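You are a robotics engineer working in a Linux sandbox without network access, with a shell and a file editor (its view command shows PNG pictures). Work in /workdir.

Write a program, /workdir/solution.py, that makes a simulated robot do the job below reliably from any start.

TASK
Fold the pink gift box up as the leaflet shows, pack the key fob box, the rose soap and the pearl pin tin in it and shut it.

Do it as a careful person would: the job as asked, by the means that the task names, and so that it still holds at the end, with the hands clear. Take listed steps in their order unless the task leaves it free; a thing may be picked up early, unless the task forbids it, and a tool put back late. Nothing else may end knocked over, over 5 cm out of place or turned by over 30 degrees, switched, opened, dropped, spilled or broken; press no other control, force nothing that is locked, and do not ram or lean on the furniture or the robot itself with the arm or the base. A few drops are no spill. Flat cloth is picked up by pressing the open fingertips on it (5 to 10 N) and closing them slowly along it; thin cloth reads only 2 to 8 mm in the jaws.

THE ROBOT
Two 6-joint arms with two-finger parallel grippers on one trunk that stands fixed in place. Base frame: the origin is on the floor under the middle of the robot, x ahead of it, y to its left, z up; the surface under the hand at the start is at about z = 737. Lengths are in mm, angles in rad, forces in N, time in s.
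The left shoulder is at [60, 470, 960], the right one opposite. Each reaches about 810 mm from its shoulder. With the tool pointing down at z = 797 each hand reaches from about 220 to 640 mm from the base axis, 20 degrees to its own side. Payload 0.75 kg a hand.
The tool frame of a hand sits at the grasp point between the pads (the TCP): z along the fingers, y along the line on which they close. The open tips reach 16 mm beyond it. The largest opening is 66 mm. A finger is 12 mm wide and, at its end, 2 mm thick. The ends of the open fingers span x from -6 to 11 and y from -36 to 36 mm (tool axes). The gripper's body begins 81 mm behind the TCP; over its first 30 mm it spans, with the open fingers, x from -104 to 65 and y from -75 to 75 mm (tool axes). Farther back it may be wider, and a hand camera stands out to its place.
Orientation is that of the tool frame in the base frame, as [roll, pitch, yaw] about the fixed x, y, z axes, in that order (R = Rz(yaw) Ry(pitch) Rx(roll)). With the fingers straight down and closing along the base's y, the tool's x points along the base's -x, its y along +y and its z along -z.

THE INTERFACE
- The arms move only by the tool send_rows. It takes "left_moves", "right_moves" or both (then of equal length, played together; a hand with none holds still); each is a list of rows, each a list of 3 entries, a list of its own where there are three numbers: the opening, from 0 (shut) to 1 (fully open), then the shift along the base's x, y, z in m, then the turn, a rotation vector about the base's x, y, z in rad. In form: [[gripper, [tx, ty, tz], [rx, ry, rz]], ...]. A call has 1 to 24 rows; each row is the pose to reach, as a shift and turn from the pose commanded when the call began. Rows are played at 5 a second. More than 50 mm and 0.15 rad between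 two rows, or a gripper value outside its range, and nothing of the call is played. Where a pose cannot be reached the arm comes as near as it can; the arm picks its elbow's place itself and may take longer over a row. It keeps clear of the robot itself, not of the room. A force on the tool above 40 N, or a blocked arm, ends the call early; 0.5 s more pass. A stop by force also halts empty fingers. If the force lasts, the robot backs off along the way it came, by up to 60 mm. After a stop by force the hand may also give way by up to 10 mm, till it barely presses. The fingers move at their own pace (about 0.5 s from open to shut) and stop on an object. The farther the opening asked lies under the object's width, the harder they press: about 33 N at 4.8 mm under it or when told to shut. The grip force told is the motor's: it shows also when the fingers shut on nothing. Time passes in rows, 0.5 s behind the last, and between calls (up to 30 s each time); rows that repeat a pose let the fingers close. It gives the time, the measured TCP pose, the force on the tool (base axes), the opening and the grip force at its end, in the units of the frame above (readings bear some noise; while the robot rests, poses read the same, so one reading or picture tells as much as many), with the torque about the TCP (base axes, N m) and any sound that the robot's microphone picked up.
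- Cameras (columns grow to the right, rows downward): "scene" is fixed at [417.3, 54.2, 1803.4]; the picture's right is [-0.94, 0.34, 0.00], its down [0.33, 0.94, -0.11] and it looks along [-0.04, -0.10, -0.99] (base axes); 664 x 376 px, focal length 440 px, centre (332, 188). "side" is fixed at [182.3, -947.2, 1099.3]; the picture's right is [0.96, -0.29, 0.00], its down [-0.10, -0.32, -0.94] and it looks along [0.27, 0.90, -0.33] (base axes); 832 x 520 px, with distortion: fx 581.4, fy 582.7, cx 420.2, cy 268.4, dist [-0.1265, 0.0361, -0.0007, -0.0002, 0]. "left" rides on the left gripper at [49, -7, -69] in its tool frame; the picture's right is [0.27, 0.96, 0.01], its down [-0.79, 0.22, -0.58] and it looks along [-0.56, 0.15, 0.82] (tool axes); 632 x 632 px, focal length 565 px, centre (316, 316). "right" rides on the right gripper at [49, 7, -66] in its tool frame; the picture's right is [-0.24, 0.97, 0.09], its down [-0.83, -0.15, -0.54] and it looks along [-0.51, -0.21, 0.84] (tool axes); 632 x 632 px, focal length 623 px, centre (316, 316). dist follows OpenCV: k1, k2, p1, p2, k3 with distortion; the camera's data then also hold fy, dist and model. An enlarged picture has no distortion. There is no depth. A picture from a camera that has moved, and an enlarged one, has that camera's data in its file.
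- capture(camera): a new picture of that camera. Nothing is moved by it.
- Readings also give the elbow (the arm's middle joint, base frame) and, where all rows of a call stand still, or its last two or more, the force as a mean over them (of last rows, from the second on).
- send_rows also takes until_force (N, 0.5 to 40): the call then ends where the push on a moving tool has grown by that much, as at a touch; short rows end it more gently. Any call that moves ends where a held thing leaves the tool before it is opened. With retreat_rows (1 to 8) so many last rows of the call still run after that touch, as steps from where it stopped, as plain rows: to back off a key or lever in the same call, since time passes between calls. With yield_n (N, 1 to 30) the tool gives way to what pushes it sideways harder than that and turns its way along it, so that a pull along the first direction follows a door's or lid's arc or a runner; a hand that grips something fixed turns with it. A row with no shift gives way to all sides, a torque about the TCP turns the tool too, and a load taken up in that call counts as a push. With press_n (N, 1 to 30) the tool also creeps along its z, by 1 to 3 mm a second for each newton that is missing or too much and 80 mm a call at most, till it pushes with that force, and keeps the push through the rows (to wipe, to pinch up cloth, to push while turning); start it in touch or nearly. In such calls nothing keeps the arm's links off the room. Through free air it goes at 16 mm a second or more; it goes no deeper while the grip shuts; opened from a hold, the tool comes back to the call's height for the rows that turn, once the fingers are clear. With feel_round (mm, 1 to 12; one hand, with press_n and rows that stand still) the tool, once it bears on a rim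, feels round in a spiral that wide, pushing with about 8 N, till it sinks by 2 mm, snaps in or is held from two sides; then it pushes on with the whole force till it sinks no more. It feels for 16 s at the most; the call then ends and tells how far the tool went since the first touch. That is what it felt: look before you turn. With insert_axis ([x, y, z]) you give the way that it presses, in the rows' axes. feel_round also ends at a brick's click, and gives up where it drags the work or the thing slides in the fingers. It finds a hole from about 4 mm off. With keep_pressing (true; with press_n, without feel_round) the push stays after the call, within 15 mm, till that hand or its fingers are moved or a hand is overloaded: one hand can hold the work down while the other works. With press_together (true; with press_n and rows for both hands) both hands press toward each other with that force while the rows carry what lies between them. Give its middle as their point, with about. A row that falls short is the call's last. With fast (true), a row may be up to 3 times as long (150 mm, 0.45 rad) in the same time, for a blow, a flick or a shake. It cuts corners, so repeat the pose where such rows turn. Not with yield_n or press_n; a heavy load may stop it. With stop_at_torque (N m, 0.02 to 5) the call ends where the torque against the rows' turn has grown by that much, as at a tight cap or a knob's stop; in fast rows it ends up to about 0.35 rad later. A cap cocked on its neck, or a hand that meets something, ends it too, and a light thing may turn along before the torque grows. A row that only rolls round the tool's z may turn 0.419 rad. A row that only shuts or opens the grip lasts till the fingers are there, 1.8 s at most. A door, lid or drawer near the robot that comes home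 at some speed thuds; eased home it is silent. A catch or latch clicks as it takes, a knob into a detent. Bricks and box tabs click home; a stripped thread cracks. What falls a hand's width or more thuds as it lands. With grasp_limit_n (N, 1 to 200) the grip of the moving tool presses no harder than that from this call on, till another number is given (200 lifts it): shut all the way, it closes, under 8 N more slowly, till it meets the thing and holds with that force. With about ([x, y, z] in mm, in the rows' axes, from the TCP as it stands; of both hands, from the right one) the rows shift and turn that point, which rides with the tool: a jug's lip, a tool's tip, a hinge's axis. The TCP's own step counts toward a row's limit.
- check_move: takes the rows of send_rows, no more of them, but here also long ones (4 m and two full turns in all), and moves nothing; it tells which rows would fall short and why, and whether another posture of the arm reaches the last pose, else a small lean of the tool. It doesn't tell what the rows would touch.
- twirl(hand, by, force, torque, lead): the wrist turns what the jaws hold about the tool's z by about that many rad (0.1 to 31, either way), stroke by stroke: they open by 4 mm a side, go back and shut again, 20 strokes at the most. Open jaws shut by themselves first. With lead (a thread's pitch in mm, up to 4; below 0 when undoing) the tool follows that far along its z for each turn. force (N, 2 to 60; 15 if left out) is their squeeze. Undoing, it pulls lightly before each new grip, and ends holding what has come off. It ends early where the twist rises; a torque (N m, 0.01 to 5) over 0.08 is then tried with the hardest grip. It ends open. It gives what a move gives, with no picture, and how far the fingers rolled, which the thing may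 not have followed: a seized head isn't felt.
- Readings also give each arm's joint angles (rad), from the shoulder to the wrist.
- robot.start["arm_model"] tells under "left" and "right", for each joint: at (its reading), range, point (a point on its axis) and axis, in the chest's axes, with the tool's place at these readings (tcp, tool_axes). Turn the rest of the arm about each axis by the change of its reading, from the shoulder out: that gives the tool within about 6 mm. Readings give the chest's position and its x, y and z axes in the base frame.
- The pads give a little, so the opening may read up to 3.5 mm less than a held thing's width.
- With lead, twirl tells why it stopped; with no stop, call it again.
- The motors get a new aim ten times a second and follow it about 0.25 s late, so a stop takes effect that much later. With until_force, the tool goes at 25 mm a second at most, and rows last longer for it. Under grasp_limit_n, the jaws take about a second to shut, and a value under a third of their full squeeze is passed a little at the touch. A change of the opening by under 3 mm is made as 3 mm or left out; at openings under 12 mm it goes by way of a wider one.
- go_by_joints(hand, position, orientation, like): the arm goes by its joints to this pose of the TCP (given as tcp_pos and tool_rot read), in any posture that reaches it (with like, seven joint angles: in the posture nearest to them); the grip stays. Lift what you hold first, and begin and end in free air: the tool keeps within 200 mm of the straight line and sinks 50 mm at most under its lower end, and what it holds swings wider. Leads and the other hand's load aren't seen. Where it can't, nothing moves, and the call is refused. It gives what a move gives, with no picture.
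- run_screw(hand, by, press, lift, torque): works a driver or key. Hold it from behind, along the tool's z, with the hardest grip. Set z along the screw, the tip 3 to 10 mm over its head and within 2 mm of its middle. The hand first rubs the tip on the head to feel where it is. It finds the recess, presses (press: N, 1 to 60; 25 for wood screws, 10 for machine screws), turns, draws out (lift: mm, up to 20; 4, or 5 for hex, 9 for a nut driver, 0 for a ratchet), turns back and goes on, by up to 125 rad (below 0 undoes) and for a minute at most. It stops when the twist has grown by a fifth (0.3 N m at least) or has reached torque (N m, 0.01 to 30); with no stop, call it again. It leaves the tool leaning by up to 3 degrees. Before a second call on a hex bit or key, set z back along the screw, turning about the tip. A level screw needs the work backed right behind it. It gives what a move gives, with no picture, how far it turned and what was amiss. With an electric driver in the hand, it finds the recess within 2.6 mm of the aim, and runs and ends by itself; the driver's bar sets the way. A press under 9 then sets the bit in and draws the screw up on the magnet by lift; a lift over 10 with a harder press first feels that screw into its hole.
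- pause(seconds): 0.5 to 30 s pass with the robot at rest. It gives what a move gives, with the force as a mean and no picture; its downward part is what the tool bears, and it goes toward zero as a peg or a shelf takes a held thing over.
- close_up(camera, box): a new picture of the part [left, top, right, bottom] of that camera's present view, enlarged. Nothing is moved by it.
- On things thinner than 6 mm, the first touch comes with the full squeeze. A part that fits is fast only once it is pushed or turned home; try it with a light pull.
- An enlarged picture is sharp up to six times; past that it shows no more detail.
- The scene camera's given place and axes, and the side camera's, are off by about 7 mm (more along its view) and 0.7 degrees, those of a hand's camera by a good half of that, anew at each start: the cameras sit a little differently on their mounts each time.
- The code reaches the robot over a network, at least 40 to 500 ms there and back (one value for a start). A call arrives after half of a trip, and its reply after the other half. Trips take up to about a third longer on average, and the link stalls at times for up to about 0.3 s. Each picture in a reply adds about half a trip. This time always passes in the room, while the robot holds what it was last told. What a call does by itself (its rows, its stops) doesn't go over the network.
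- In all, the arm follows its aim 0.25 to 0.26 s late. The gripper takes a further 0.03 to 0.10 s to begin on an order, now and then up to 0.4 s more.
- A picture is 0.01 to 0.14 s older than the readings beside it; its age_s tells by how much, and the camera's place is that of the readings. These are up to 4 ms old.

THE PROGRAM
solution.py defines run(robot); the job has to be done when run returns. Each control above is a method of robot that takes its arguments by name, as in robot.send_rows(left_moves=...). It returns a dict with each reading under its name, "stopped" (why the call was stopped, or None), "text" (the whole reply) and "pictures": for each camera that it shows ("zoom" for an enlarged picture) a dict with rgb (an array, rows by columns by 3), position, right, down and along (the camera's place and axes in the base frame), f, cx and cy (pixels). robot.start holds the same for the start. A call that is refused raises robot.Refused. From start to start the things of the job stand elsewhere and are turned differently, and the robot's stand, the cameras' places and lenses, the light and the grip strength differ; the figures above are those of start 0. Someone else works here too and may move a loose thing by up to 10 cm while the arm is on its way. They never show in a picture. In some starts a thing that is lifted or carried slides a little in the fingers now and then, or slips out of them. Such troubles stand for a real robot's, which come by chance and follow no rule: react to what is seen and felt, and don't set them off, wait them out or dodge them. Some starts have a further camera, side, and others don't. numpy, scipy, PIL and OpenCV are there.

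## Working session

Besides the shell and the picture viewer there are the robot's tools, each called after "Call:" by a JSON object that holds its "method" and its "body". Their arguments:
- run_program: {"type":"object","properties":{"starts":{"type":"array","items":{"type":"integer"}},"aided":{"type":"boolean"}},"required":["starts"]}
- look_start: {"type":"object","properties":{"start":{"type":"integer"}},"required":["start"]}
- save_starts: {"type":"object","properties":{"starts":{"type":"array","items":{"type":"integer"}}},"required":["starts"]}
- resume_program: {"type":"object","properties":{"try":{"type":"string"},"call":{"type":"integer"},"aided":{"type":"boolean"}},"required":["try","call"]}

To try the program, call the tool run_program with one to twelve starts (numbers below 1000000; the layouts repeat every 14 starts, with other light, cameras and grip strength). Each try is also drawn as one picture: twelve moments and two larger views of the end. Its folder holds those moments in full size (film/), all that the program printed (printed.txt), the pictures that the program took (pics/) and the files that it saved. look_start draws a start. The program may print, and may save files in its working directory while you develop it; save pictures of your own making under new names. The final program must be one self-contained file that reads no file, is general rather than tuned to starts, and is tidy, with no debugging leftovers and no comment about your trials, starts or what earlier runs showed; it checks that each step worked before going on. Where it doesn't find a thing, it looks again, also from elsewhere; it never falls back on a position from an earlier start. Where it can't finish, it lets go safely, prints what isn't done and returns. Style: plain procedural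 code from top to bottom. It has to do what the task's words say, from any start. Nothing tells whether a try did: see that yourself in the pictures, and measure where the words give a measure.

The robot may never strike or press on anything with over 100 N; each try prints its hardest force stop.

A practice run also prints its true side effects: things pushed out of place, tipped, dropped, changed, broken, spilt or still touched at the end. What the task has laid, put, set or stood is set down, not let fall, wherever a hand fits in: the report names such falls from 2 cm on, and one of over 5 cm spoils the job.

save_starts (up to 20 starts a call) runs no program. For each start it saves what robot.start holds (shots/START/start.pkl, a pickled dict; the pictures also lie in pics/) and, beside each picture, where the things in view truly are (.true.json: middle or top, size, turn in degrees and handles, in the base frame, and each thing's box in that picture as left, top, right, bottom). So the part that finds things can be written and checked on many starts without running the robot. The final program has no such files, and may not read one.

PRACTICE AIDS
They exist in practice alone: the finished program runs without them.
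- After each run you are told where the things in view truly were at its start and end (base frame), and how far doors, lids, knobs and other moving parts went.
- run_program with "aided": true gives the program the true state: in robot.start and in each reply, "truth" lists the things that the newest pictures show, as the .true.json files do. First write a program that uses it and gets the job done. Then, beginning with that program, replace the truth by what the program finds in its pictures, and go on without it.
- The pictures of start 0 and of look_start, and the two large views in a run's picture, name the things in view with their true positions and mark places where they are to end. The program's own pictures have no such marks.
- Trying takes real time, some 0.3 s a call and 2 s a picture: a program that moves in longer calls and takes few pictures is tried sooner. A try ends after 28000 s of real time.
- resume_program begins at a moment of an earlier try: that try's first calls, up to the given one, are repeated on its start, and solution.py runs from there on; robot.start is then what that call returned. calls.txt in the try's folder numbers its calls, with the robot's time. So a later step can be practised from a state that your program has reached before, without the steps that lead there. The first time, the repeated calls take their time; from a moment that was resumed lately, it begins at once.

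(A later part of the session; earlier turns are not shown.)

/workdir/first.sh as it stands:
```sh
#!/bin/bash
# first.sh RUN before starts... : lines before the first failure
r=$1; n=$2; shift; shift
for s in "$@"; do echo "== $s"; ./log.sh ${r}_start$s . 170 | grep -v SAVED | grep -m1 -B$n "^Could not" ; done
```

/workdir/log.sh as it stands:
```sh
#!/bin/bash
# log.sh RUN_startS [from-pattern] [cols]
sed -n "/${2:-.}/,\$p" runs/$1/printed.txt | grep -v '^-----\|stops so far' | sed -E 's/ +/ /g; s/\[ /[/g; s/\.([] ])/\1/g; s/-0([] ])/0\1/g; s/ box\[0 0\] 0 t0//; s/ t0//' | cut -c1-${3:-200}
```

```bash
cd /workdir; ./log.sh 087_start37 "SAVED lid" 130 | sed '/SAVED fob/q' | head -40; echo; ./log.sh 087_start37 "SAVED slid" 150 | sed '/^Could not/q' | tail -14; ./first.sh 087 14 25 | cut -c1-150; python3 - <<'EOF'
import cv2,glob,numpy as np
ims=[]
for s in (25,27,28,37):
    f=sorted(glob.glob('/workdir/runs/087_start%d/pics/*_scene.png'%s))[-1]
    ims.append(cv2.resize(cv2.imread(f)[110:330,200:470],None,fx=1.4,fy=1.4))
cv2.imwrite('/workdir/v/a.png',np.hstack(ims))
EOF
```

```text
SAVED lid call 489
[490] LOOK [352 19 1] moved [0 0 0] err [2 1 0]
 key fob box score 0.88 at [521 368] fit [-2 0]
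 carry key fob box left [521 368] [385 22] tilt 0 strain 0.81
 key fob box score 0.82 at [524 364] fit [-1 -3] moved [3.1 -3.4] 0
[497] held 40.3/12 lid=20 flap=61 box[-2 -1] 0 | l [176 342.2 3.2] e[0.7 -1.3 -0.8] F[-2 0 4]
[498] INJECTED SLIP box[-2 -1] 0 | l [157 56.4 74 ] e[7.9 -2.2 -2.2] F[-10 9 0]
[501] LOOK [352 19 1] moved [0 0 0] err [2 1 0]
[501] down 0.0/0 box[-2 -1] 0 | l [32.2 2.9 71.1] e[-0.8 0.9 -2.9] F[6 -8 -2]
[506] LOOK [352 19 0] moved [0 0 0] err [2 1 0]
 no key fob box score 0.00
 key fob box score 0.86 at [504 81] fit [-3 -2]
 carry key fob box left [504 81] [385 21] tilt 0 strain 0.98
 [512] left hand out of reach, approached as far as the arm can: row 1 (row 1: the arm is stretched; short by 10.0 mm and 0.035 ra
[512] FAILED box[-2 -1] 0 | l [218.9 149.7 139.6] e[0 0 0] F[-3 1 1] | r [-60.2 -632.8 315.5] e[7.1 5.9 1.3] F[5 -2 2]
[('pack', 1629), ('carry', 1496), ('pick', 1460), ('hover', 797), ('swing', 277), ('drive', 215)]
Could not pack the key fob box: a pose is out of reach
[523] LOOK [352 19 0] moved [0 0 0] err [2 1 0]
 key fob box score 0.87 at [504 81] fit [-3 -2]
 carry key fob box left [504 81] [385 21] tilt 0 strain 0.98
 key fob box score 0.59 at [507 87] fit [-1 -2] moved [3 6.9] 1
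[532] held 40.3/12 box[-2 -1] 0 | l [157 66 8.9] e[1.9 -1.2 4.9] F[4 -4 0]
[535] LOOK [352 19 0] moved [0 0 0] err [2 1 0]
[537] down 40.6/12 box[-2 -2] 1 | l [33.6 1.3 9.6] e[0.6 -0.7 3.6] F[-5 7 11]
[544] LOOK [352 19 0] moved [0 0 0] err [2 2 -1]
SAVED fob call 545

[143] LOOK [369 21 -3] moved [4 1 -3] err [1 1 0]
[154] rocked 42 49.6/13 Ls=62 Rs=44 box[-4 0] 2 | l [101.6 50.6 23 ] e[5.2 5.6 3.3] F[4 2 19]
 [155] stopped in row 4 (left hand): the held thing left the tool; the commanded pose is now the measured one
[161] rocked 0 46.4/14 Rs=20 box[-4 0] 1 | l [110 45.2 6 ] e[-0.7 0.2 2.8] F[4 -3 17]
[166] rocked 0 46.1/12 Rs=22 box[-6 1] 2 | l [106.7 46.3 6.6] e[4.1 1.3 3.3] F[7 -6 15]
[171] rocked 0 46.4/13 box[-7 1] 3 | l [104.3 47.9 6.5] e[5 2.9 3.3] F[7 -4 16]
[176] rocked 0 46.4/12 box[-9 1] 3 | l [101.8 49 6.2] e[4.9 4 3 ] F[6 -4 14]
[181] rocked 0 46.4/13 box[-11 1] 4 | l [99.9 48.9 6.2] e[5.6 3.9 3 ] F[4 -1 14]
[187] rocked 0 46.4/11 box[-11 0] 4 | l [99.6 48 6.4] e[7.2 3 3.2] F[7 -4 14]
[192] rocked 0 46.7/13 box[-12 0] 5 | l [98.1 48.3 6.4] e[5.9 3.3 3.2] F[7 -3 14]
[197] rocked 0 46.7/12 box[-15 -1] 6 | l [94.6 48.1 6.3] e[4.1 3.1 3.1] F[5 -3 14]
[198] FAILED box[-15 -1] 6 | l [105.3 45.7 18.2] e[1.1 0.7 6.1] F[-7 6 3] | r [-7.1 -115.3 3.7] e[-4 2.2 -0.6] F[-2 0 11]
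[('lift_sides', 1020), ('raise_flap', 909)]
Could not lift the sides: the flap does not come up
== 25
[369] press 6.7/9 box[5 -1] -4 | r [66.8 -79.4 51.8] e[-2.2 -0.9 4.9] F[-5 -3 17] | l [-21.4 -80.9 25.3] e[-6.3 0.1 5.3] F[2 -5 4]
[371] press 6.4/8 top=-12 box[6 -1] -4 | r [66.9 -79.5 51.8] e[-2.1 -1.1 4.8] F[-4 4 24] | l [-21.3 -80.8 25.3] e[-6.2 0.2 5.3] F[3 -5 4]
[373] press 6.4/8 box[6 -1] -4 | r [67.1 -79.6 51.8] e[-1.9 -1.2 4.8] F[-3 1 21] | l [-21.2 -80.5 25.3] e[-6.2 0.5 5.3] F[3 -5 5]
[374] press 6.4/8 box[6 -1] -4 | r [67.1 -79.5 51.8] e[-1.9 -1.5 4.8] F[-5 1 17] | l [-21.2 -80.5 25.3] e[-6.2 0.5 5.3] F[5 -5 7]
[376] press 6.4/8 box[6 -1] -5 | r [67.2 -79.6 51.7] e[-1.8 -1.6 4.7] F[-5 1 23] | l [-21 -80.4 25.3] e[-6 0.7 5.3] F[5 -7 5]
[378] press 6.4/8 box[6 -1] -5 | r [67.4 -79.2 51.7] e[-1.6 -1.3 4.7] F[-6 -3 19] | l [-20.9 -80.2 25.4] e[-5.9 0.9 5.4] F[5 -6 5]
[380] press 6.4/8 box[6 -1] -5 | r [67.5 -78.9 51.7] e[-1.5 -1.2 4.7] F[-6 -4 20] | l [-20.8 -80.1 25.4] e[-5.8 1 5.4] F[4 -4 6]
[382] press 6.4/8 box[6 -1] -5 | r [67.6 -78.7 51.7] e[-1.4 -1.1 4.7] F[-7 -4 20] | l [-20.8 -80 25.4] e[-5.8 1.1 5.4] F[4 -6 6]
[384] press 6.4/8 Rfe=91 box[7 -1] -5 | r [67.6 -78.8 51.8] e[-1.4 -1.3 4.8] F[-7 -4 19] | l [-20.7 -80 25.4] e[-5.7 1.1 5.4] F[4 -6 6]
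 [386] right hand out of reach, approached as far as the arm can: row 1 (row 1: the arm would meet the robot's body; short by 4.0 mm and 0.0 rad)
[386] press 6.4/8 box[7 -1] -5 | r [67.6 -78.7 51.8] e[-1.4 -1.2 4.8] F[-7 -4 19] | l [-20.7 -80 25.4] e[-5.7 1.1 5.4] F[3 -6 5]
[389] click 0 12.2/2 Ls=86 fw=85 top=-6 in=29 box[10 1] -6 | r [68 -78.8 51.8] e[-1 -1.3 4.8] F[-5 -2 22]
[393] FAILED fw=90 top=-12 in=24 bw=3 lid=-2 box[-1 6] 2 t2 | l [-18.7 -76.2 25.5] e[-3.6 4.9 5.5] F[0 1 13] | r [48.8 598.2 327.1] e[-7 -10 10.4] F[-
[('lock_front', 1144), ('click_tabs', 1131), ('require', 20)]
Could not lock the front wall: the tabs do not click
```

View /workdir/v/a.png

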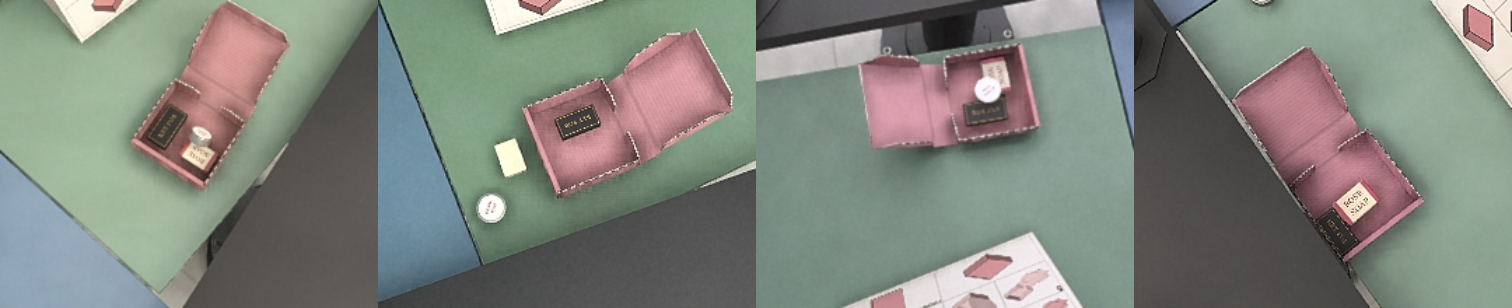

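```bash
cd /workdir; ./log.sh 087_start37 "SAVED fob" 110 | sed '/SAVED soap/q' | grep -v "score" | head -30; echo; ./log.sh 087_start25 "SAVED lid" 110 | sed '/SAVED fob/q' | grep -v "LOOK" | tail -12; echo;  ./log.sh 087_start25 "SAVED ears" 150 | head -12
```

```text
SAVED fob call 545
[546] LOOK [352 19 0] moved [0 0 0] err [2 2 -1]
 carry rose soap left [389 420] [315 -5] tilt 0 strain 0.80
[554] held 48.3/13 box[-2 -2] 1 | l [36.2 392.7 2.7] e[-3.2 -0.6 -1.3] F[-2 0 2]
[556] INJECTED SLIP box[-2 -2] 1 | l [82.9 30.3 70 ] e[-2.9 -1.3 -4 ] F[9 -10 -3]
[559] LOOK [337 13 3] moved [-15 -6 3] err [1 2 0]
[561] down 48.3/12 box[-61 -12] -2 | l [-38.5 -22.4 8.3] e[-1.5 1.6 2.3] F[-3 8 14]
[568] LOOK [278 1 1] moved [-59 -13 -2] err [1 2 0]
 DRAG rose soap right [244.9 -17.5 759.8] [-4 -6.5 0 ] -0.17364817766693033 0
[577] dragged box[-1 -3] 0 | r [-35.2 -19.8 24.8] e[1.8 4.2 0.8] F[5 10 12]
[582] LOOK [278 0 1] moved [0 0 0] err [2 3 0]
SAVED soap call 586

[548] held 45.8/13 top=75 flap=59 box[0 -1] 0 | l [-193.6 -191.1 7 ] e[-1.5 0.8 3 ] F[1 -1 2]
[549] INJECTED SLIP box[0 -1] 0 | l [-50.5 -11.2 79.3] e[-4.2 2.8 5.3] F[6 -9 0]
[552] down 0.0/18 box[0 -1] 0 | l [-33.2 4.1 76.4] e[-0.2 2.1 2.4] F[5 -8 0]
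 no key fob box score 0.00
 key fob box score 0.66 at [416 17] fit [6 6]
 DRAG key fob box left [415.7 17.5 757.3] [-17.4 -11.6 0 ] 0.17364817766693033 0.27816493458849223
[565] dragged box[1 -1] 1 | l [-46.8 -13.3 22.7] e[-13.8 -15.3 -1.3] F[-7 5 10]
 key fob box score 0.62 at [412 16] fit [6 5]
 DRAG key fob box left [412.1 16.1 757.3] [-15.8 -11.3 0 ] 0.17364817766693033 0.26805085083863994
[576] dragged box[1 0] 1 | l [-44.6 -9.9 23 ] e[-11.6 -11.9 -1 ] F[0 -6 8]
 key fob box score 0.61 at [410 14] fit [7 5]
SAVED fob call 582

SAVED ears call 297
[298] LOOK [368 -6 179] moved [0 0 0] err [0 1 0] fw -1(~-0) in 8(~0)
[303] LOOK [368 -6 179] moved [0 0 0] err [0 1 0]
[313] rocked 42 47.4/13 Rs=90 Rfe=98 Lbe=83 top=4 in=41 box[-2 2] -1 | l [-2.2 -156.5 22.1] e[-2.2 -3.7 2 ] F[9 -12 18]
[322] rocked 42 44.2/12 top=2 in=62 box[-2 3] -1 | l [-3.2 -153.3 21 ] e[-3.2 -4.2 3.4] F[9 -14 19]
[325] pinch 2.2/22 Rfe=84 in=91 box[-2 3] -2 | l [-2.1 -138.3 4.9] e[-2.1 -10.8 1.1] F[4 -7 21]
[328] lifted fw=32 top=16 in=51 bw=5 box[-6 6] -3 t5 | l [-8.6 -120.6 56.6] e[-8.6 -14 -0.1] F[2 -11 1]
[331] LOOK [373 -12 177] moved [6 -6 -3] err [0 0 0] fw 14(~11) in 46(~53)
 [336] stopped in row 4 (left hand): the held thing left the tool; the commanded pose is now the measured one
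[345] rolled 21.1/4[-8.3 -7.1 -8.4] Ls=88 Rs=88 Lfe=89 Rfe=89 fw=80 top=1 in=33 bw=0 box[3 -1] 1 | l [-16.6 -78.4 22.1] e[-1.6 -2.4 -0.4] F[-1 -10 2]
[347] pinched 4.5/31 fw=90 top=-21 box[3 0] 1 | l [-18.5 -80.2 25 ] e[-3.5 -1.8 5 ] F[1 -4 12]
[351] LOOK [374 -15 177] moved [1 -3 1] err [2 -1 0]
```

```bash
cd /workdir && ls && wc -l src/*.py final_solution.py solution.py && cat mk.sh && cat exp/m1.py
```

```text
L.py
__pycache__
a1.py
a2.py
a3.py
e.py
ed.py
exp
final.py
final_solution.py
first.sh
geo.py
grid.py
last.sh
lastpics.py
lay.py
log.sh
mk.sh
pics
res.sh
runs
sheet.py
shots
solution.py
src
src_bak_071
start0
t1.py
t2.py
t3.py
t4.py
t5.py
t6.py
t7.py
t8.py
t9.py
tab.py
util.py
v
    51 src/a_head.py
   268 src/b_arm.py
    91 src/c_see.py
   198 src/d_cal.py
   153 src/e_track.py
   383 src/f_fold.py
   127 src/g_lid.py
   104 src/h_gift.py
   259 src/h_pack.py
   133 src/i_shut.py
    63 src/j_run.py
    50 src/kin.py
    75 src/lib0.py
    60 src/vis0.py
   157 src/z_dev.py
  1800 final_solution.py
  1800 solution.py
  5772 total
#!/bin/bash
# usage: mk.sh exp/file.py [state file]
cat src/[a-y]_*.py src/z_dev.py > L.py
cp L.py solution.py
if [ -n "$2" ]; then echo "STATE = '$(cat $2)'" >> solution.py; fi
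cat $1 >> solution.py
python3 -m py_compile solution.py
python3 final.py


def run(robot):
    if 'STATE' in globals(): restore(robot)
    else: dev_begin(robot); S['done'] = []
    for name, step in zip('cal slid lifted sides ears front lid fob soap tin shut'.split(), STEPS):
        if name not in S['done']:
            try:
                if not attempt(*step): break
            except Exception:
                import traceback; print(traceback.format_exc()); break
            S['done'].append(name); save(name)
            if name == globals().get('LAST'): break
    print('END', S['done'][-1:], 'fails', S.get('fails', 0), {k: round(v) for k, v in SPENT.items()}, round(time.process_time())); print(' ' * 3000, '.')
```

```bash
cd /workdir && cat src/a_head.py src/b_arm.py
```

```text
"""Fold the pink mailer box, pack the three gifts and shut it."""
import re

import cv2
import numpy as np
from scipy.optimize import least_squares
from scipy.spatial.transform import Rotation

HANDS = ('left', 'right')
OTHER = {'left': 'right', 'right': 'left'}
X, Y, Z = np.eye(3)
TABLE = 737.0  # rough height of the table; the calibration finds the true one

# What the program knows at the moment: readings, commands, calibration, box.
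S = {}


def require(good, trouble):
    if not good:
        raise RuntimeError(trouble)


# ---------------------------------------------------------------- geometry

def unit(v):
    return np.asarray(v, float) / np.linalg.norm(v)


def rot(v):
    return cv2.Rodrigues(np.asarray(v, float))[0]


def rvec(R):
    return Rotation.from_matrix(R).as_rotvec()


def turn(axis, degrees):
    return rot(np.radians(degrees) * np.asarray(axis, float))


def cross(a, b):
    return np.array([a[1] * b[2] - a[2] * b[1], a[2] * b[0] - a[0] * b[2], a[0] * b[1] - a[1] * b[0]])


def frame(z, x):
    """Tool axes with the fingers along z and the tool's x as near to x as can be."""
    z = unit(z)
    x = unit(x - z * (z @ x))
    return np.column_stack([x, cross(z, x), z])


# ---------------------------------------------------------------- the arms

MIRROR = {'left': -1.0, 'right': 1.0}
SHOULDER = {'left': np.array([60.0, 470.0, 960.0]), 'right': np.array([60.0, -470.0, 960.0])}
UPPER, BEND, FORE, WRIST = 305.85, 0.1960, 300.0, 199.8
FLANGE = np.array([[0.0, 0.0, 1.0], [0.0, 1.0, 0.0], [-1.0, 0.0, 0.0]])
TIP = np.array([3.0, 0.0, 15.0])  # middle of the fingers' ends, in tool axes
OPENING = 66.0
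# How far friction lets each joint trail its command, and how far it sags per N m.
SLACK = np.radians([0.13, 0.72, 0.38, 0.14, 0.18, 0.15])
SAG = np.radians([0.0, 0.125, 0.14, 0.6, 0.28, 2.0])
STIFFNESS = np.array([100.0, 265.0, 227.0, 78.0, 37.0, 10.4])  # N m per rad
# Points on the outside of a hand, from its fingertips in the tool's axes: fingers, rail, cameras, wrist.
HULL = np.array([(x, side * (28 + 0.4 * d), -d) for d in range(6, 96, 6) for x in (5 + 0.18 * d, -5 - 0.42 * d) for side in (1, -1)] +
                [(x, y, -d) for x in (-35, 25) for y in range(-75, 76, 25) for d in (95, 125)] +
                [(x, y, -d) for x, d in ((62, 85), (62, 105), (-65, 110), (-95, 110), (-120, 125), (-120, 155)) for y in (-25, 0, 25)] +
                [(x, y, -d) for x in (-40, 30) for y in (-35, 35) for d in (160, 200, 240)])


def fk(h, q):
    """TCP and tool axes for six joint angles."""
    R = rot(MIRROR[h] * q[0] * Z)
    p = SHOULDER[h] + R @ rot((q[1] + BEND) * Y)[:, 2] * UPPER
    R = R @ rot((q[1] + q[2] - np.pi / 2) * Y)
    p = p + R[:, 0] * FORE
    R = R @ rot(MIRROR[h] * q[3] * X) @ rot(q[4] * Y) @ rot(MIRROR[h] * q[5] * X)
    return p + R[:, 0] * WRIST, R @ FLANGE


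def ik(h, p, R):
    """Joint angles, elbow up, for a pose of the TCP."""
    m = MIRROR[h]
    w = p - WRIST * R[:, 2] - SHOULDER[h]
    d = np.clip(np.linalg.norm(w), 50, UPPER + FORE - 0.01)
    yaw = np.arctan2(w[1], w[0])
    lean = np.arctan2(np.hypot(w[0], w[1]), w[2]) - np.arccos((UPPER**2 + d**2 - FORE**2) / (2 * UPPER * d)) - BEND
    elbow = np.pi - np.arccos((UPPER**2 + FORE**2 - d**2) / (2 * UPPER * FORE)) + BEND
    M = (rot(yaw * Z) @ rot((lean + elbow - np.pi / 2) * Y)).T @ R @ FLANGE.T
    return np.array([m * yaw, lean, elbow, m * np.arctan2(M[1, 0], -M[2, 0]),
                     np.arccos(np.clip(M[0, 0], -1, 1)), m * np.arctan2(M[0, 1], M[0, 2])])


def sag(h, q):
    """How far the arm's weight turns each joint past its command."""
    def energy(q):
        p, R = fk(h, q)
        return 9.81e-3 * (1.35 * p[2] - 193.4 * R[2, 2] - 9 * R[2, 0] + 260 * np.cos(q[1] + BEND))
    here = energy(q)
    return SAG * np.array([0.0] + [(here - energy(q + 1e-4 * e)) / 1e-4 for e in np.eye(6)[1:]])


def read_pose(h, reply=None):
    reply = reply or S['reply']
    return np.array(reply[h + '_tcp_pos'], float), Rotation.from_euler('xyz', reply[h + '_tool_rot']).as_matrix()


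def tip_pose(h, q):
    """True place of the fingertips, and the tool's axes, at these joint readings."""
    p, R = fk(h, q + S['offset'][h])
    return p + R @ TIP, R


def tip_joints(h, tip, R, force=None):
    """Joint readings for a fingertip pose; with a force, the aim that makes the tips press so there."""
    q = ik(h, tip - R @ TIP, R) - S['offset'][h]
    if force is None or not np.any(force):
        return q
    here = tip_pose(h, q)[0]
    levers = np.array([tip_pose(h, q + 1e-4 * e)[0] - here for e in np.eye(6)]) * 10
    return q + levers @ force / STIFFNESS


def tip_now(h):
    return tip_pose(h, ik(h, *read_pose(h)))[0]


def aim(h):
    """The fingertip pose that the hand was last sent to."""
    return S['goal'][h][:2]


def take_over(h):
    """Make the hand's present pose the one that further moves begin from."""
    q = ik(h, *read_pose(h))
    S['aim'][h] = S['rest'][h] = q
    S['drag'][h], S['bias'][h], S['free bias'][h] = np.zeros((3, 6))
    S['command'][h] = fk(h, q - 0.5 * sag(h, q))
    S['goal'][h] = tip_pose(h, q) + (np.zeros(3),)


def begin(robot):
    S.clear()
    S.update(robot=robot, reply=robot.start, aim={}, rest={}, goal={}, drag={}, bias={}, command={}, mount={}, fingers={},
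             offset={h: np.zeros(6) for h in HANDS}, grip={h: 1.0 for h in HANDS})
    S.update({'free bias': {}}, scene=np.zeros(6), whole=view_of(robot.start, 'scene'), table={}, gifts={},
             clicks=0, carrier=None, angle=dict.fromkeys(PANELS, 0.0))
    for h in HANDS:
        take_over(h)


def commands(h, path):
    """Poses to command so that the soft joints follow the path of (joints, grip, whether it bears down)."""
    out = []
    for q, grip, load in path:
        S['drag'][h] = np.clip(S['drag'][h] + (q - S['aim'][h]) / 6e-4, -1, 1)
        if load:
            S['drag'][h][1] = 1
        S['aim'][h], S['grip'][h] = q, grip
        out.append(fk(h, q - sag(h, q) + SLACK * S['drag'][h] - S['bias'][h]) + (grip,))
    return out


def split_long_rows(poses, longest=48):
    """Put rows in between wherever a step is longer than the robot takes."""
    last = dict(S['command'])
    out = {h: [] for h in poses}
    for row in zip(*poses.values()):
        steps = [(p - last[h][0], rvec(R @ last[h][1].T)) for h, (p, R, _) in zip(poses, row)]
        n = 1 + int(max(max(np.linalg.norm(d) / longest, np.linalg.norm(w) / 0.145) for d, w in steps))
        for h, (p, R, grip), (d, w) in zip(poses, row, steps):
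            out[h] += [(last[h][0] + d * k / n, rot(w * k / n) @ last[h][1], grip) for k in range(1, n + 1)]
            last[h] = p, R
    return out


def send(poses, **options):
    """One call of rows to these poses."""
    for h, part in poses.items():
        p0, R0 = S['command'][h]
        options[h + '_moves'] = [[float(g), ((p - p0) / 1000).tolist(), rvec(R @ R0.T).tolist()] for p, R, g in part]
        S['command'][h] = part[-1][:2]
    S['reply'] = S['robot'].send_rows(**options)
    S['clicks'] += S['reply']['text'].count('click')


def learn_miss(h):
    """Correct further commands by the hand's present miss. A joint that has not stirred takes up its slack first."""
    q, drag = ik(h, *read_pose(h)), S['drag'][h]
    miss = 0.8 * (q - S['aim'][h])
    S['drag'][h] = np.where(np.abs(q - S['rest'][h]) < 8e-4, np.clip(drag - miss / SLACK, -1, 1), drag)
    S['bias'][h], S['rest'][h] = S['bias'][h] + miss + SLACK * (S['drag'][h] - drag), q


def drive(paths, exact, rest=1, **options):
    """Play paths of the hands. The miss of the hands named in exact is learnt at the end.

    After a stop, a hand that only held on takes up its hold again; a stop of a moving hand is an error."""
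    n = max(len(path) for path in paths.values()) + rest
    poses = split_long_rows({h: commands(h, (path + path[-1:] * n)[:n]) for h, path in paths.items()})
    stops = 0
    while any(poses.values()):
        send({h: poses[h][:20] for h in poses}, **options)
        done, stopped = 20, S['reply']['stopped'] or ''
        short = [float(mm) + 50 * float(rad) for mm, rad in re.findall(r'short by ([\d.]+) mm and ([\d.]+)', S['reply']['text'])]
        if stopped:
            done, stops = int(re.search(r'row (\d+)', stopped + 'row 20')[1]), stops + 1
            idle = {h: [S['command'][h] + (S['grip'][h],)] for h in HANDS if h not in poses}
            S['command'] = {h: read_pose(h) for h in HANDS}
            if idle:
                send(split_long_rows(idle, 8))
        if stops > 2 or max(short, default=0) > 6 or 'left the tool' not in stopped and any(h + ' hand' in stopped for h in poses):
            for h in poses:
                take_over(h)
            raise RuntimeError(stopped or 'a pose is out of reach')
        poses = split_long_rows({h: poses[h][done:] for h in poses})
    for h in exact:
        learn_miss(h)


def to(tip=None, axes=None, grip=None, force=(0, 0, 0)):
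    """A way point; what is left out stays as it is, but for the force."""
    return tip, axes, grip, np.array(force, float)


def line(h, points, speed):
    """Path of (joints, grip) along straight lines through way points, or through places of the tips."""
    (p0, R0, f0), grip = S['goal'][h], S['grip'][h]
    path = []
    for point in points:
        p, R, g, f = point if isinstance(point, tuple) else to(point)
        p, R, grip = p0 if p is None else p, R0 if R is None else R, grip if g is None else g
        w = rvec(R @ R0.T)
        n = 1 + int(max(np.linalg.norm(p - p0) * 5 / speed, np.linalg.norm(w) / 0.13, np.linalg.norm(f - f0) / 6))
        for t in np.arange(1, n + 1) / n:
            path.append((tip_joints(h, p0 + (p - p0) * t, rot(w * t) @ R0, f0 + (f - f0) * t), grip, f[2] < 0))
        p0, R0, f0 = S['goal'][h] = p, R, f
    return path


def move(h, *points, speed=160):
    """Move a hand through the air."""
    drive({h: line(h, points, speed)}, [h], rest=2)
    S['free bias'][h] = S['bias'][h]


def insist(h, *points, speed=50):
    """Move a hand against a resistance: what it falls short by is added to its next move."""
    drive({h: line(h, points, speed)}, [h], rest=2)


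def push(h, *points, speed=50, **options):
    """Move a hand that is, or comes, in touch with something."""
    drive({h: line(h, points, speed)}, [], **options)


def effort(h):
    """The force at the fingertips that the learnt miss stands for."""
    q = S['aim'][h]
    levers = np.array([tip_pose(h, q + 1e-4 * e)[0] - tip_pose(h, q)[0] for e in np.eye(6)]) * 10
    return np.linalg.lstsq(levers, -S['bias'][h] * STIFFNESS, rcond=None)[0]


def relax(h):
    """Forget the miss that a hand has learnt while it pushed on something."""
    S['bias'][h] = S['free bias'][h]


def swing(goals, grip=None):
    """Take hands by their joints to poses (tip, axes) in the free air."""
    paths = {}
    for h, (tip, R) in goals.items():
        q0, q1 = S['aim'][h], tip_joints(h, tip, R)
        n = 2 + int(max(np.linalg.norm(tip - aim(h)[0]) / 38, np.abs(q1 - q0).max() / 0.12))
        paths[h] = [(q0 + (q1 - q0) * k / n, S['grip'][h] if grip is None else grip, False) for k in range(1, n + 1)]
        S['goal'][h] = tip, R, np.zeros(3)
    drive(paths, list(goals), rest=3)
    S['free bias'].update({h: S['bias'][h] for h in goals})


def heading(h, p):
    """Level direction from a shoulder to a point."""
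    return unit((p - SHOULDER[h]) * [1, 1, 0])


def park(*hands):
    """Take hands up and aside, out of the scene camera's view of the work."""
    places = {h: SHOULDER[h] + [230, -150 * MIRROR[h], 90] for h in hands}
    swing({h: (p, frame(-Z, -heading(h, p))) for h, p in places.items()})


def strain(h, tip, R):
    """0 for a pose that the arm takes with ease, over 1 for one that it should not be sent to."""
    joints = tip_joints(h, tip, R)
    q, (p, axes) = np.degrees(joints), fk(h, joints)
    x, _, z = (p + (TIP + HULL) @ axes.T).T
    to_base = np.hypot(np.maximum(0, x - 180), np.maximum(0, np.abs(z - 811) - 22)).min()
    return max(0, (22 - to_base) / 9, (75 - q[2]) / 40, (q[2] - 150) / 18, (q[1] - 48) / 19, (40 - q[4]) / 24, (q[4] - 105) / 16,
               (abs(q[3]) - 90) / 50, (abs(q[5]) - 145) / 24)


def easiest(h, poses, tilts=range(-25, 26, 5), liked=0):
    """The turn of the tool, by half a roll or about its closing line, with which these poses are the easiest."""
    choices = []
    for roll in (0, 180):
        for tilt in tilts:
            change = turn(Y, tilt) @ turn(Z, roll)
            rolls = [tip_joints(h, p, R @ change)[5] for p, R in poses]
            worst = max(strain(h, p, R @ change) for p, R in poses) + 5 * (np.abs(np.diff(rolls + rolls[-1:])).max() > np.pi)
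            choices.append((2 * worst**2 + abs(tilt - liked) / 60 + np.abs(rolls).mean() / 10, change))
    return min(choices, key=lambda c: c[0])[1]


def together(speed=50, exact=(), **points):
    """Move both hands at once, each through its own way points, so that they end together."""
    paths = {h: line(h, points[h], speed) for h in points}
    n = max(len(path) for path in paths.values())
    drive({h: [path[k * len(path) // n] for k in range(n)] for h, path in paths.items()}, exact, rest=1 + bool(exact))
```

```bash
cd /workdir && cat src/f_fold.py
```

```text
# ---------------------------------------------------------------- folding

def width(h):
    return S['reply'][h + '_gripper_width']


def squeeze(h):
    return S['reply'][h + '_grasp_force']


def felt(h):
    return np.linalg.norm(S['reply'][h + '_contact_force'])


def friction(h, tip, R):
    """How much the joints' friction adds to the force that a hand reads when it presses down."""
    return np.abs(tip_joints(h, tip + Z, R) - tip_joints(h, tip, R)) @ (SLACK * STIFFNESS) * 1000


def easy_axes(h, places, across=None):
    """Axes, as upright as the reach allows, in which a hand gets to all these places."""
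    out = heading(h, np.mean(places, axis=0))
    choices = []
    for lean in np.arange(0, 1.01, 0.1):
        for x in [-out] if across is None else [cross(across, Z), cross(Z, across)]:
            R = frame(lean * out - Z, x)
            choices.append((max(strain(h, p, R) for p in places) + lean / 2, R))
    return min(choices, key=lambda c: c[0])[1]


def hover(h, tip, R, grip, height=90):
    """Bring the fingers to a height over a place, rising first if they are low."""
    level = max(tip[2] + height, S['pose'][2] + 90)
    if aim(h)[0][2] < level - 15:
        move(h, np.r_[aim(h)[0][:2], level])
    swing({h: (np.r_[tip[:2], level], R)}, grip)


def poses_to(goal):
    """The box's poses on the straight way to another one."""
    change = goal - S['pose']
    return [S['pose'] + t * change for t in np.linspace(0, 1, 3 + int(max(np.linalg.norm(change[:2]) / 6, abs(change[3]) / 2)))]


def draw_to(goal, *hands):
    """Slide the box to another pose with the hand that holds it, or with the hands that hold it down."""
    paths, ends = {}, {}
    for h in hands:
        tip, R, force = S['goal'][h]
        spot = in_box(np.r_[tip_now(h)[:2], tip[2]])
        paths[h] = [to(at(*spot, pose=pose), turn(Z, (pose[3] - S['pose'][3]) * (len(hands) == 1)) @ R, force=force) for pose in poses_to(goal)]
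        ends[h] = paths[h][-1][0]
    together(80, **paths)
    for _ in range(2):
        together(**{h: [to(aim(h)[0] + (ends[h] - tip_now(h)) * [1, 1, 0], force=S['goal'][h][2])] for h in hands})
    together(**{h: [to(np.r_[tip_now(h)[:2], ends[h][2]], force=S['goal'][h][2])] for h in hands})
    S['pose'] = goal


def slide_blank():
    """Press on the flat blank with both hands and draw it to where both reach all its parts."""
    look()
    goal = station(392, np.clip(S['pose'][1] * near_side(), -30, -10))
    for _ in range(5):
        if np.linalg.norm((goal - S['pose']) * [1, 0.6, 0, 2.5]) < 16:
            return
        clear_room(poses_to(goal) + [station(365, 0)])
        before = S['pose']
        spots = {h: at(0, y, CARD) for h, y in zip(roles(), (-160, 180 if at(0, 180)[1] * near_side() > -300 else 110))}
        for h, spot in spots.items():
            hover(h, spot, easy_axes(h, [spot, at(*in_box(spot), pose=goal)]), 0)
            move(h, spot + 14 * Z)
        look()
        if np.linalg.norm(S['pose'] - before) < 12:
            together(**{h: [spots[h], to(force=-7 * Z)] for h in HANDS})
            draw_to(goal, *HANDS)
        together(100, **{h: [to(), tip_now(h) + 10 * Z, tip_now(h) + 70 * Z] for h in HANDS})
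        park(*HANDS)
        look()
    raise RuntimeError('the flat box does not slide to where both hands reach it')


def rocking_axes(h, hinge, out, leans):
    """Axes of a hand that straddles a crease, tilted along it as little as the reach allows."""
    crease = cross(out, Z)
    choices = []
    for tilt in np.radians(np.arange(-30, 31, 5)):
        for x in (crease, -crease):
            R = frame(np.sin(tilt) * crease - np.cos(tilt) * Z, x)
            worst = max(strain(h, hinge + turn(crease, a) @ (25 * out), turn(crease, a) @ R) for a in leans)
            choices.append((2 * worst**2 + abs(tilt) + 0.3 * (x @ heading(h, hinge)), R))
    return min(choices, key=lambda c: c[0])[1]


def raise_flap(h, name, hinge, length):
    """Raise a flap with one hand, crease it past upright, and end holding it upright.

    One finger stands on the card inside the crease, the other squeezes the flap's cut edge, and the
    hand rocks on the first. Each rock leaves the flap resting higher, till the fingers shut on its faces."""
    out = way(*PANELS[name][1])
    R = rocking_axes(h, hinge, out, (-3, 20, 44))
    crease, press = cross(out, Z), min(18, 25 - friction(h, hinge, R))
    hinge = foot = hinge + (CARD + 5 * abs(R[2, 0])) * Z

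    def rocked(a, gap, force, grip=None, height=0):
        return to(foot + height * Z + turn(crease, a) @ out * gap / 2, turn(crease, a) @ R, grip, -force * Z)

    def drift(a):
        return out * ((tip_now(h) - foot) @ out - width(h) / 2 * np.cos(np.radians(a)))
    resting = S['angle'][name] * (S['angle'][name] > 24)  # from above, less than that looks the same as flat
    for stroke in range(9):
        reach, last = length * np.cos(np.radians(resting)), 0
        foot, force = hinge - min(61 - reach, 16) * out, press if resting < 15 else min(press, 13)
        if stroke == 0:
            hover(h, *rocked(-2, OPENING, 0)[:2], 1)
            move(h, rocked(-2, OPENING, 0, height=25))
        move(h, rocked(-2, OPENING, 0, height=9))
        if resting > 31:
            closing = zip((-2, -2, 2, 7, 12, 14, 14, 10, 5, 0), np.linspace(60, 0, 10))
            push(h, rocked(-2, OPENING, 0), *[rocked(a, gap + 6, 6, gap / OPENING) for a, gap in closing], rest=3, grasp_limit_n=25)
            tr('pinch' + G(h), h)  # DEV
            if 0.8 < width(h) < 12:
                break
            resting, hinge = 0, hinge + 3 * out
        else:
            push(h, rocked(-2, OPENING, 0), rocked(-2, OPENING, force))
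            for limit in (14, 13.9, 13.8):
                push(h, rocked(-2, OPENING - 4, force, (reach - 12) / OPENING), rest=5, grasp_limit_n=limit)
                if squeeze(h) > 10 or width(h) < reach - 8:
                    break
            foot, inside, firm = foot + drift(0), width(h) + 1 - reach, squeeze(h) > 10
            while last < 40 and width(h) > reach - 8 and inside > 1:
                last += 8.4
                push(h, *[rocked(a, width(h) - 4, force - a / 12) for a in np.linspace(last - 7, last, 4)], grasp_limit_n=14 + last / 100)
                force -= max(0, felt(h) - 28)
            gave = width(h) < reach - 8
            if not (last or firm) or gave and (resting > 20 or squeeze(h) > 3):
                resting = 32
            else:
                resting = max(resting, 0.55 * (last - 8.4 * gave + resting) - 3)
            tr('rocked %d' % last + G(h), h)  # DEV
            foot = foot + drift(last)
            if firm:
                hinge = foot + max(inside - 2, -4) * out
        push(h, rocked(last, width(h), 0), to(), *[rocked(last, gap, 0, gap / OPENING, 1) for gap in np.linspace(width(h), OPENING, 3)[1:]],
             *[rocked(a, OPENING, 0, height=3) for a in np.arange(last, -2, -5)], rocked(-2, OPENING, 0, height=9))
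    else:
        raise RuntimeError('the flap does not come up')
    foot = foot + drift(0)
    push(h, *[rocked(a, CARD, 1) for a in range(0, 40, 3)], grasp_limit_n=200)
    push(h, *[rocked(a, CARD, 0) for a in np.linspace(39, -5, 8)])


def let_go(h, opening=0.7, rise=75):
    push(h, to(grip=opening), to(), to(), aim(h)[0] + rise * Z, speed=120, grasp_limit_n=200)


def easy_across(h, place, across, lean=20):
    """Axes of fingers that close along a level line, and lean about it, if they can, by so many degrees."""
    along = cross(across, Z)
    along = along * np.sign(along @ heading(h, place))
    choices = []
    for tilt in np.radians(np.arange(0, 41, 5)):
        for x, dislike in ((along, 0), (-along, 0.2)):
            R = frame(np.sin(tilt) * along - np.cos(tilt) * Z, x)
            choices.append((2 * strain(h, place, R)**2 + abs(tilt - np.radians(lean)) + dislike, R))
    return min(choices, key=lambda c: c[0])[1]


def hold_down(h, place, across, force, opening, lean=20):
    """Press on a place with both fingertips of a hand."""
    R = easy_across(h, place, across, lean)
    tip = place + 5 * abs(R[2, 0]) * Z
    hover(h, tip, R, opening)
    move(h, tip + 12 * Z)
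    push(h, tip, to(force=-force * Z))


def hold_box(h, y, force, goal, lean=20):
    """Hold the box down at y on its middle line, and draw it to the goal if it lies elsewhere."""
    before = S['pose']
    hold_down(h, at(0, y, CARD), way(1, 0), force, 1, lean)
    look()
    require(np.linalg.norm(S['pose'] - before) < 20, 'the box has been moved')
    for slack in (10, 18):
        if np.linalg.norm((S['pose'] - goal) * [1, 0.7, 0, 2]) > slack:
            draw_to(goal, h)
            look()


def fold_ear(h, ear, angle):
    """Pinch an ear from above and twist it round its crease into the box."""
    (_, sx, sy), first = ear, S['angle'][ear]
    hinge, spin = at(86.5 * sx, 78.3 * sy, 35), sx * sy
    choices = []
    for lean in np.arange(0, 0.4, 0.05):
        for flip in (1, -1):
            tilt = turn(cross(heading(h, hinge), Z), np.degrees(lean))
            R = frame(-Z, way(0, sy * flip))
            path = [(hinge + turn(Z, spin * a) @ way(0, 36 * sy), tilt @ turn(Z, spin * a) @ R) for a in np.linspace(max(first, 15), angle, 22)]
            choices.append((2 * max(strain(h, *p) for p in path[::3])**2 + 2 * lean + max(np.abs(np.diff([tip_joints(h, *p)[5] for p in path]))), path))
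    path = min(choices, key=lambda c: c[0])[1]
    tip = hinge + turn(Z, spin * first) @ way(0, 36 * sy)
    hover(h, tip, path[0][1], 0.8, height=60)
    move(h, tip)
    push(h, path[0][0], to(grip=0), rest=3, grasp_limit_n=200)
    S['angle'][ear] = 85
    push(h, *[to(*p) for p in path[1:]], speed=100)
    tr('twisted' + G(h), h)  # DEV
    push(h, *[to(*p) for p in path[:10:-1]], speed=100)
    let_go(h, 0.5, 60)


def polar(r, a):
    return r * np.array([np.cos(np.radians(a)), np.sin(np.radians(a))])


def press_over(h, sx, angle):
    """Push a standing side right over and press it down, so that it springs back only to upright."""
    hinge, out = at(86.5 * sx, 25, CARD / 2), way(sx, 0)
    now = min(S['angle']['side', sx], 85)

    def finger(a, r, behind=2.5):
        return hinge + (polar(r, a) + polar(behind, a - 90)) @ [out, Z]

    def reached():
        return np.degrees(np.arctan2((tip_now(h) - hinge)[2], (tip_now(h) - hinge) @ out))
    start = hinge + (polar(53, now)[0] + 25) * out + polar(36, now)[1] * Z
    hover(h, start, easy_across(h, hinge, out, 15), 0, height=55)
    move(h, start)
    push(h, *[finger(a, 41) for a in np.linspace(now, 105, 3)])
    for a in [115, 125, 135, *range(141, 178, 4)]:
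        if reached() < angle and felt(h) < 25:
            insist(h, finger(a, 47))
    for force in range(3, 19, 3):
        if reached() < angle and felt(h) < 34:
            push(h, to(force=-force * unit(Z + 0.3 * out)), rest=3)
    tr('pressed %.0f' % reached(), h)  # DEV
    relax(h)
    push(h, *[finger(a, 44) for a in (145, 130, 110, 90, 75)], finger(75, 44) + 40 * Z, speed=100)


SIDES = [('side', 1), ('side', -1)]
EARS = [('ear', sx, sy) for sy in (-1, 1) for sx in (1, -1)]


def under(angle, *panels):
    """Those of these panels that are folded by less than this angle."""
    return [name for name in panels if S['angle'][name] < angle]


def lift_sides():
    """Crease the sides that still lie flat."""
    front, rear = roles()
    look(*SIDES)
    for sx, x, y in ((near_side(), 392, 30), (-near_side(), 365, 45)):
        if under(45, ('side', sx)):
            hold_box(front, -115, 9, station(x, -20))
            raise_flap(rear, ('side', sx), at(86.5 * sx, y), 53)
            S['angle']['side', sx] = 62
            let_go(rear)
            let_go(front, 1)
            park(*HANDS)
            look(*SIDES)
    require(not under(45, *SIDES), 'a side does not stay up')


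def square_sides():
    """Press the sides that lean outward further over."""
    front, rear = roles()
    look(*SIDES, *EARS)
    for least, angle in ((87, 149.5), (86, 154.5)):
        if under(least, *SIDES):
            hold_box(front, -115, 14, station(370, -20))
            for _, sx in under(least, *SIDES):
                S['angle'].update({('ear', sx, 1): -25, ('ear', sx, -1): -25})
                press_over(rear, sx, angle)
                S['angle']['side', sx] = 90
            let_go(front, 1)
            park(*HANDS)
            look(*SIDES, *EARS)
    require(not under(82, *SIDES), 'a side does not stand upright')


def fold_ears():
    """Twist the ears that do not yet stand across the tray."""
    look(*SIDES, *EARS)
    for angle in (162, 172):
        for h, sy, y in zip(roles(), (-1, 1), (118, -120)):
            if ears := under(78, ('ear', 1, sy), ('ear', -1, sy)):
                hold_box(OTHER[h], y, 9, station(365, -5), 25)
                for ear in ears:
                    fold_ear(h, ear, angle)
                let_go(OTHER[h], 1)
                park(*HANDS)
                look(*SIDES, *EARS)
    require(not under(74, *EARS), 'an ear does not stay in')


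def roll_front(h):
    """Raise the front wall by its creased inner wall, roll that over the ears, and end pinching both walls."""
    out = way(0, -1)
    crease = cross(out, Z)

    def on_wall(wall, r):
        return [-81.6, 1.5] + polar(r, 180 - wall)

    def between(outer, inner=None):
        gap = polar(46, 52) if inner is None else np.subtract(inner, outer)
        return to(at(-15 * near_side(), *outer + gap / 2), turn(crease, -np.degrees(np.arctan2(gap[1], gap[0]))) @ R, np.linalg.norm(gap) / OPENING)
    if S['angle']['front'] < 14:
        raise_flap(h, 'inner', at(0, -141.2), 51.3)
        push(h, *[to(at(0, *on_wall(a, 57) + [0, 4]), turn(crease, 5 + a / 5) @ aim(h)[1]) for a in range(0, 65, 8)], rest=4)
        tr('lifted', h)  # DEV
        S['angle'].update(front=21, top=15, inner=50)
        push(h, to(grip=0.6), to(), at(0, -125, 115), speed=120)
        park(h)
        look('front', 'inner')
    R = rocking_axes(h, at(-15 * near_side(), -81.6, 30), out, (-52, -25, 5))
    hover(h, *between((-205, 90))[:3], height=0)
    move(h, between((-198, 22)))
    push(h, *[between(on_wall(wall, 42) - polar(2, 90 - wall)) for wall in (25, 37, 50, 65, 78, 89)])
    for outer, inner in (((-89, 42), (-51, 70)), ((-95, 48), (-50, 61)), ((-95, 46), (-50, 53)), ((-93, 40), (-52, 45)),
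                         ((-91, 36), (-53, 41)), ((-90, 33), (-55, 37)), ((-89, 30), (-57, 33)), ((-88, 27), (-60, 29)),
                         ((-86, 22), (-66, 23))):
        insist(h, between(outer, inner))
        require(effort(h)[2] > -24, 'the inner wall does not go down between the sides')
    tr('rolled' + G(h) + str(effort(h)), h)  # DEV
    relax(h)
    push(h, between((-78.4, 20), (-78.3, 20)), rest=4)
    for force in (6, 10, 14):
        push(h, to(force=-force * Z), rest=4)
        if width(h) < 11:
            break
    S['angle'].update(front=90, top=81, inner=99)
    tr('pinched' + G(h), h)  # DEV
    require(4 < width(h) < 13, 'the fingers do not hold the double wall')


def click_tabs(front, rear):
    """Press on the fold of the pinched front wall till its tabs click into their slots."""
    near = near_side()
    swing({rear: (at(80 * near, 10, 110), frame(way(-0.3 * near, -0.5, -1), way(0.3 * near, -1)))}, 0)
    push(front, to(grip=0, force=-3 * Z), rest=4, grasp_limit_n=7)
    look()

    def fold(z):
        return at(69 * near, in_box(tip_now(front))[1] + 2.5, z)
    move(rear, fold(85))
    move(rear, fold(66))
    height = 60
    for stroke in range(24):
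        height = min(height, in_box(tip_now(rear))[2])
        if S['clicks'] or felt(rear) > 33 or height < 49:
            break
        if squeeze(front) > 12:
            push(front, to(grip=0, force=-3 * Z), grasp_limit_n=6.9 - stroke / 100)
        insist(rear, fold(height - 4.5))
        if not S['clicks'] and felt(rear) > 18:
            push(rear, to(), rest=10)
        tr('   press' + G(front), rear, front)  # DEV
    for grip in (0.2, 0, 0.2):
        if not S['clicks']:
            push(front, to(grip=grip, force=-3 * Z), rest=6, grasp_limit_n=200)
    tr('click %d' % S['clicks'] + G(front), rear)  # DEV
    relax(rear)
    push(rear, fold(110) + way(15 * near, 40))
    push(front, to(grip=0, force=-8 * Z), rest=3, grasp_limit_n=200)
    park(rear)
    require(S['clicks'], 'the tabs do not click')


def lock_front():
    """Make the double front wall. The front hand goes on holding it."""
    front, rear = roles()
    if not S['clicks']:
        if S['angle']['front'] > 60:
            S['angle'].update(front=48, top=33, inner=74)
        look('front', 'inner')
        hold_box(rear, 110, 10, station(370, -8), 30)
        roll_front(front)
        let_go(rear, 1)
        click_tabs(front, rear)
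```

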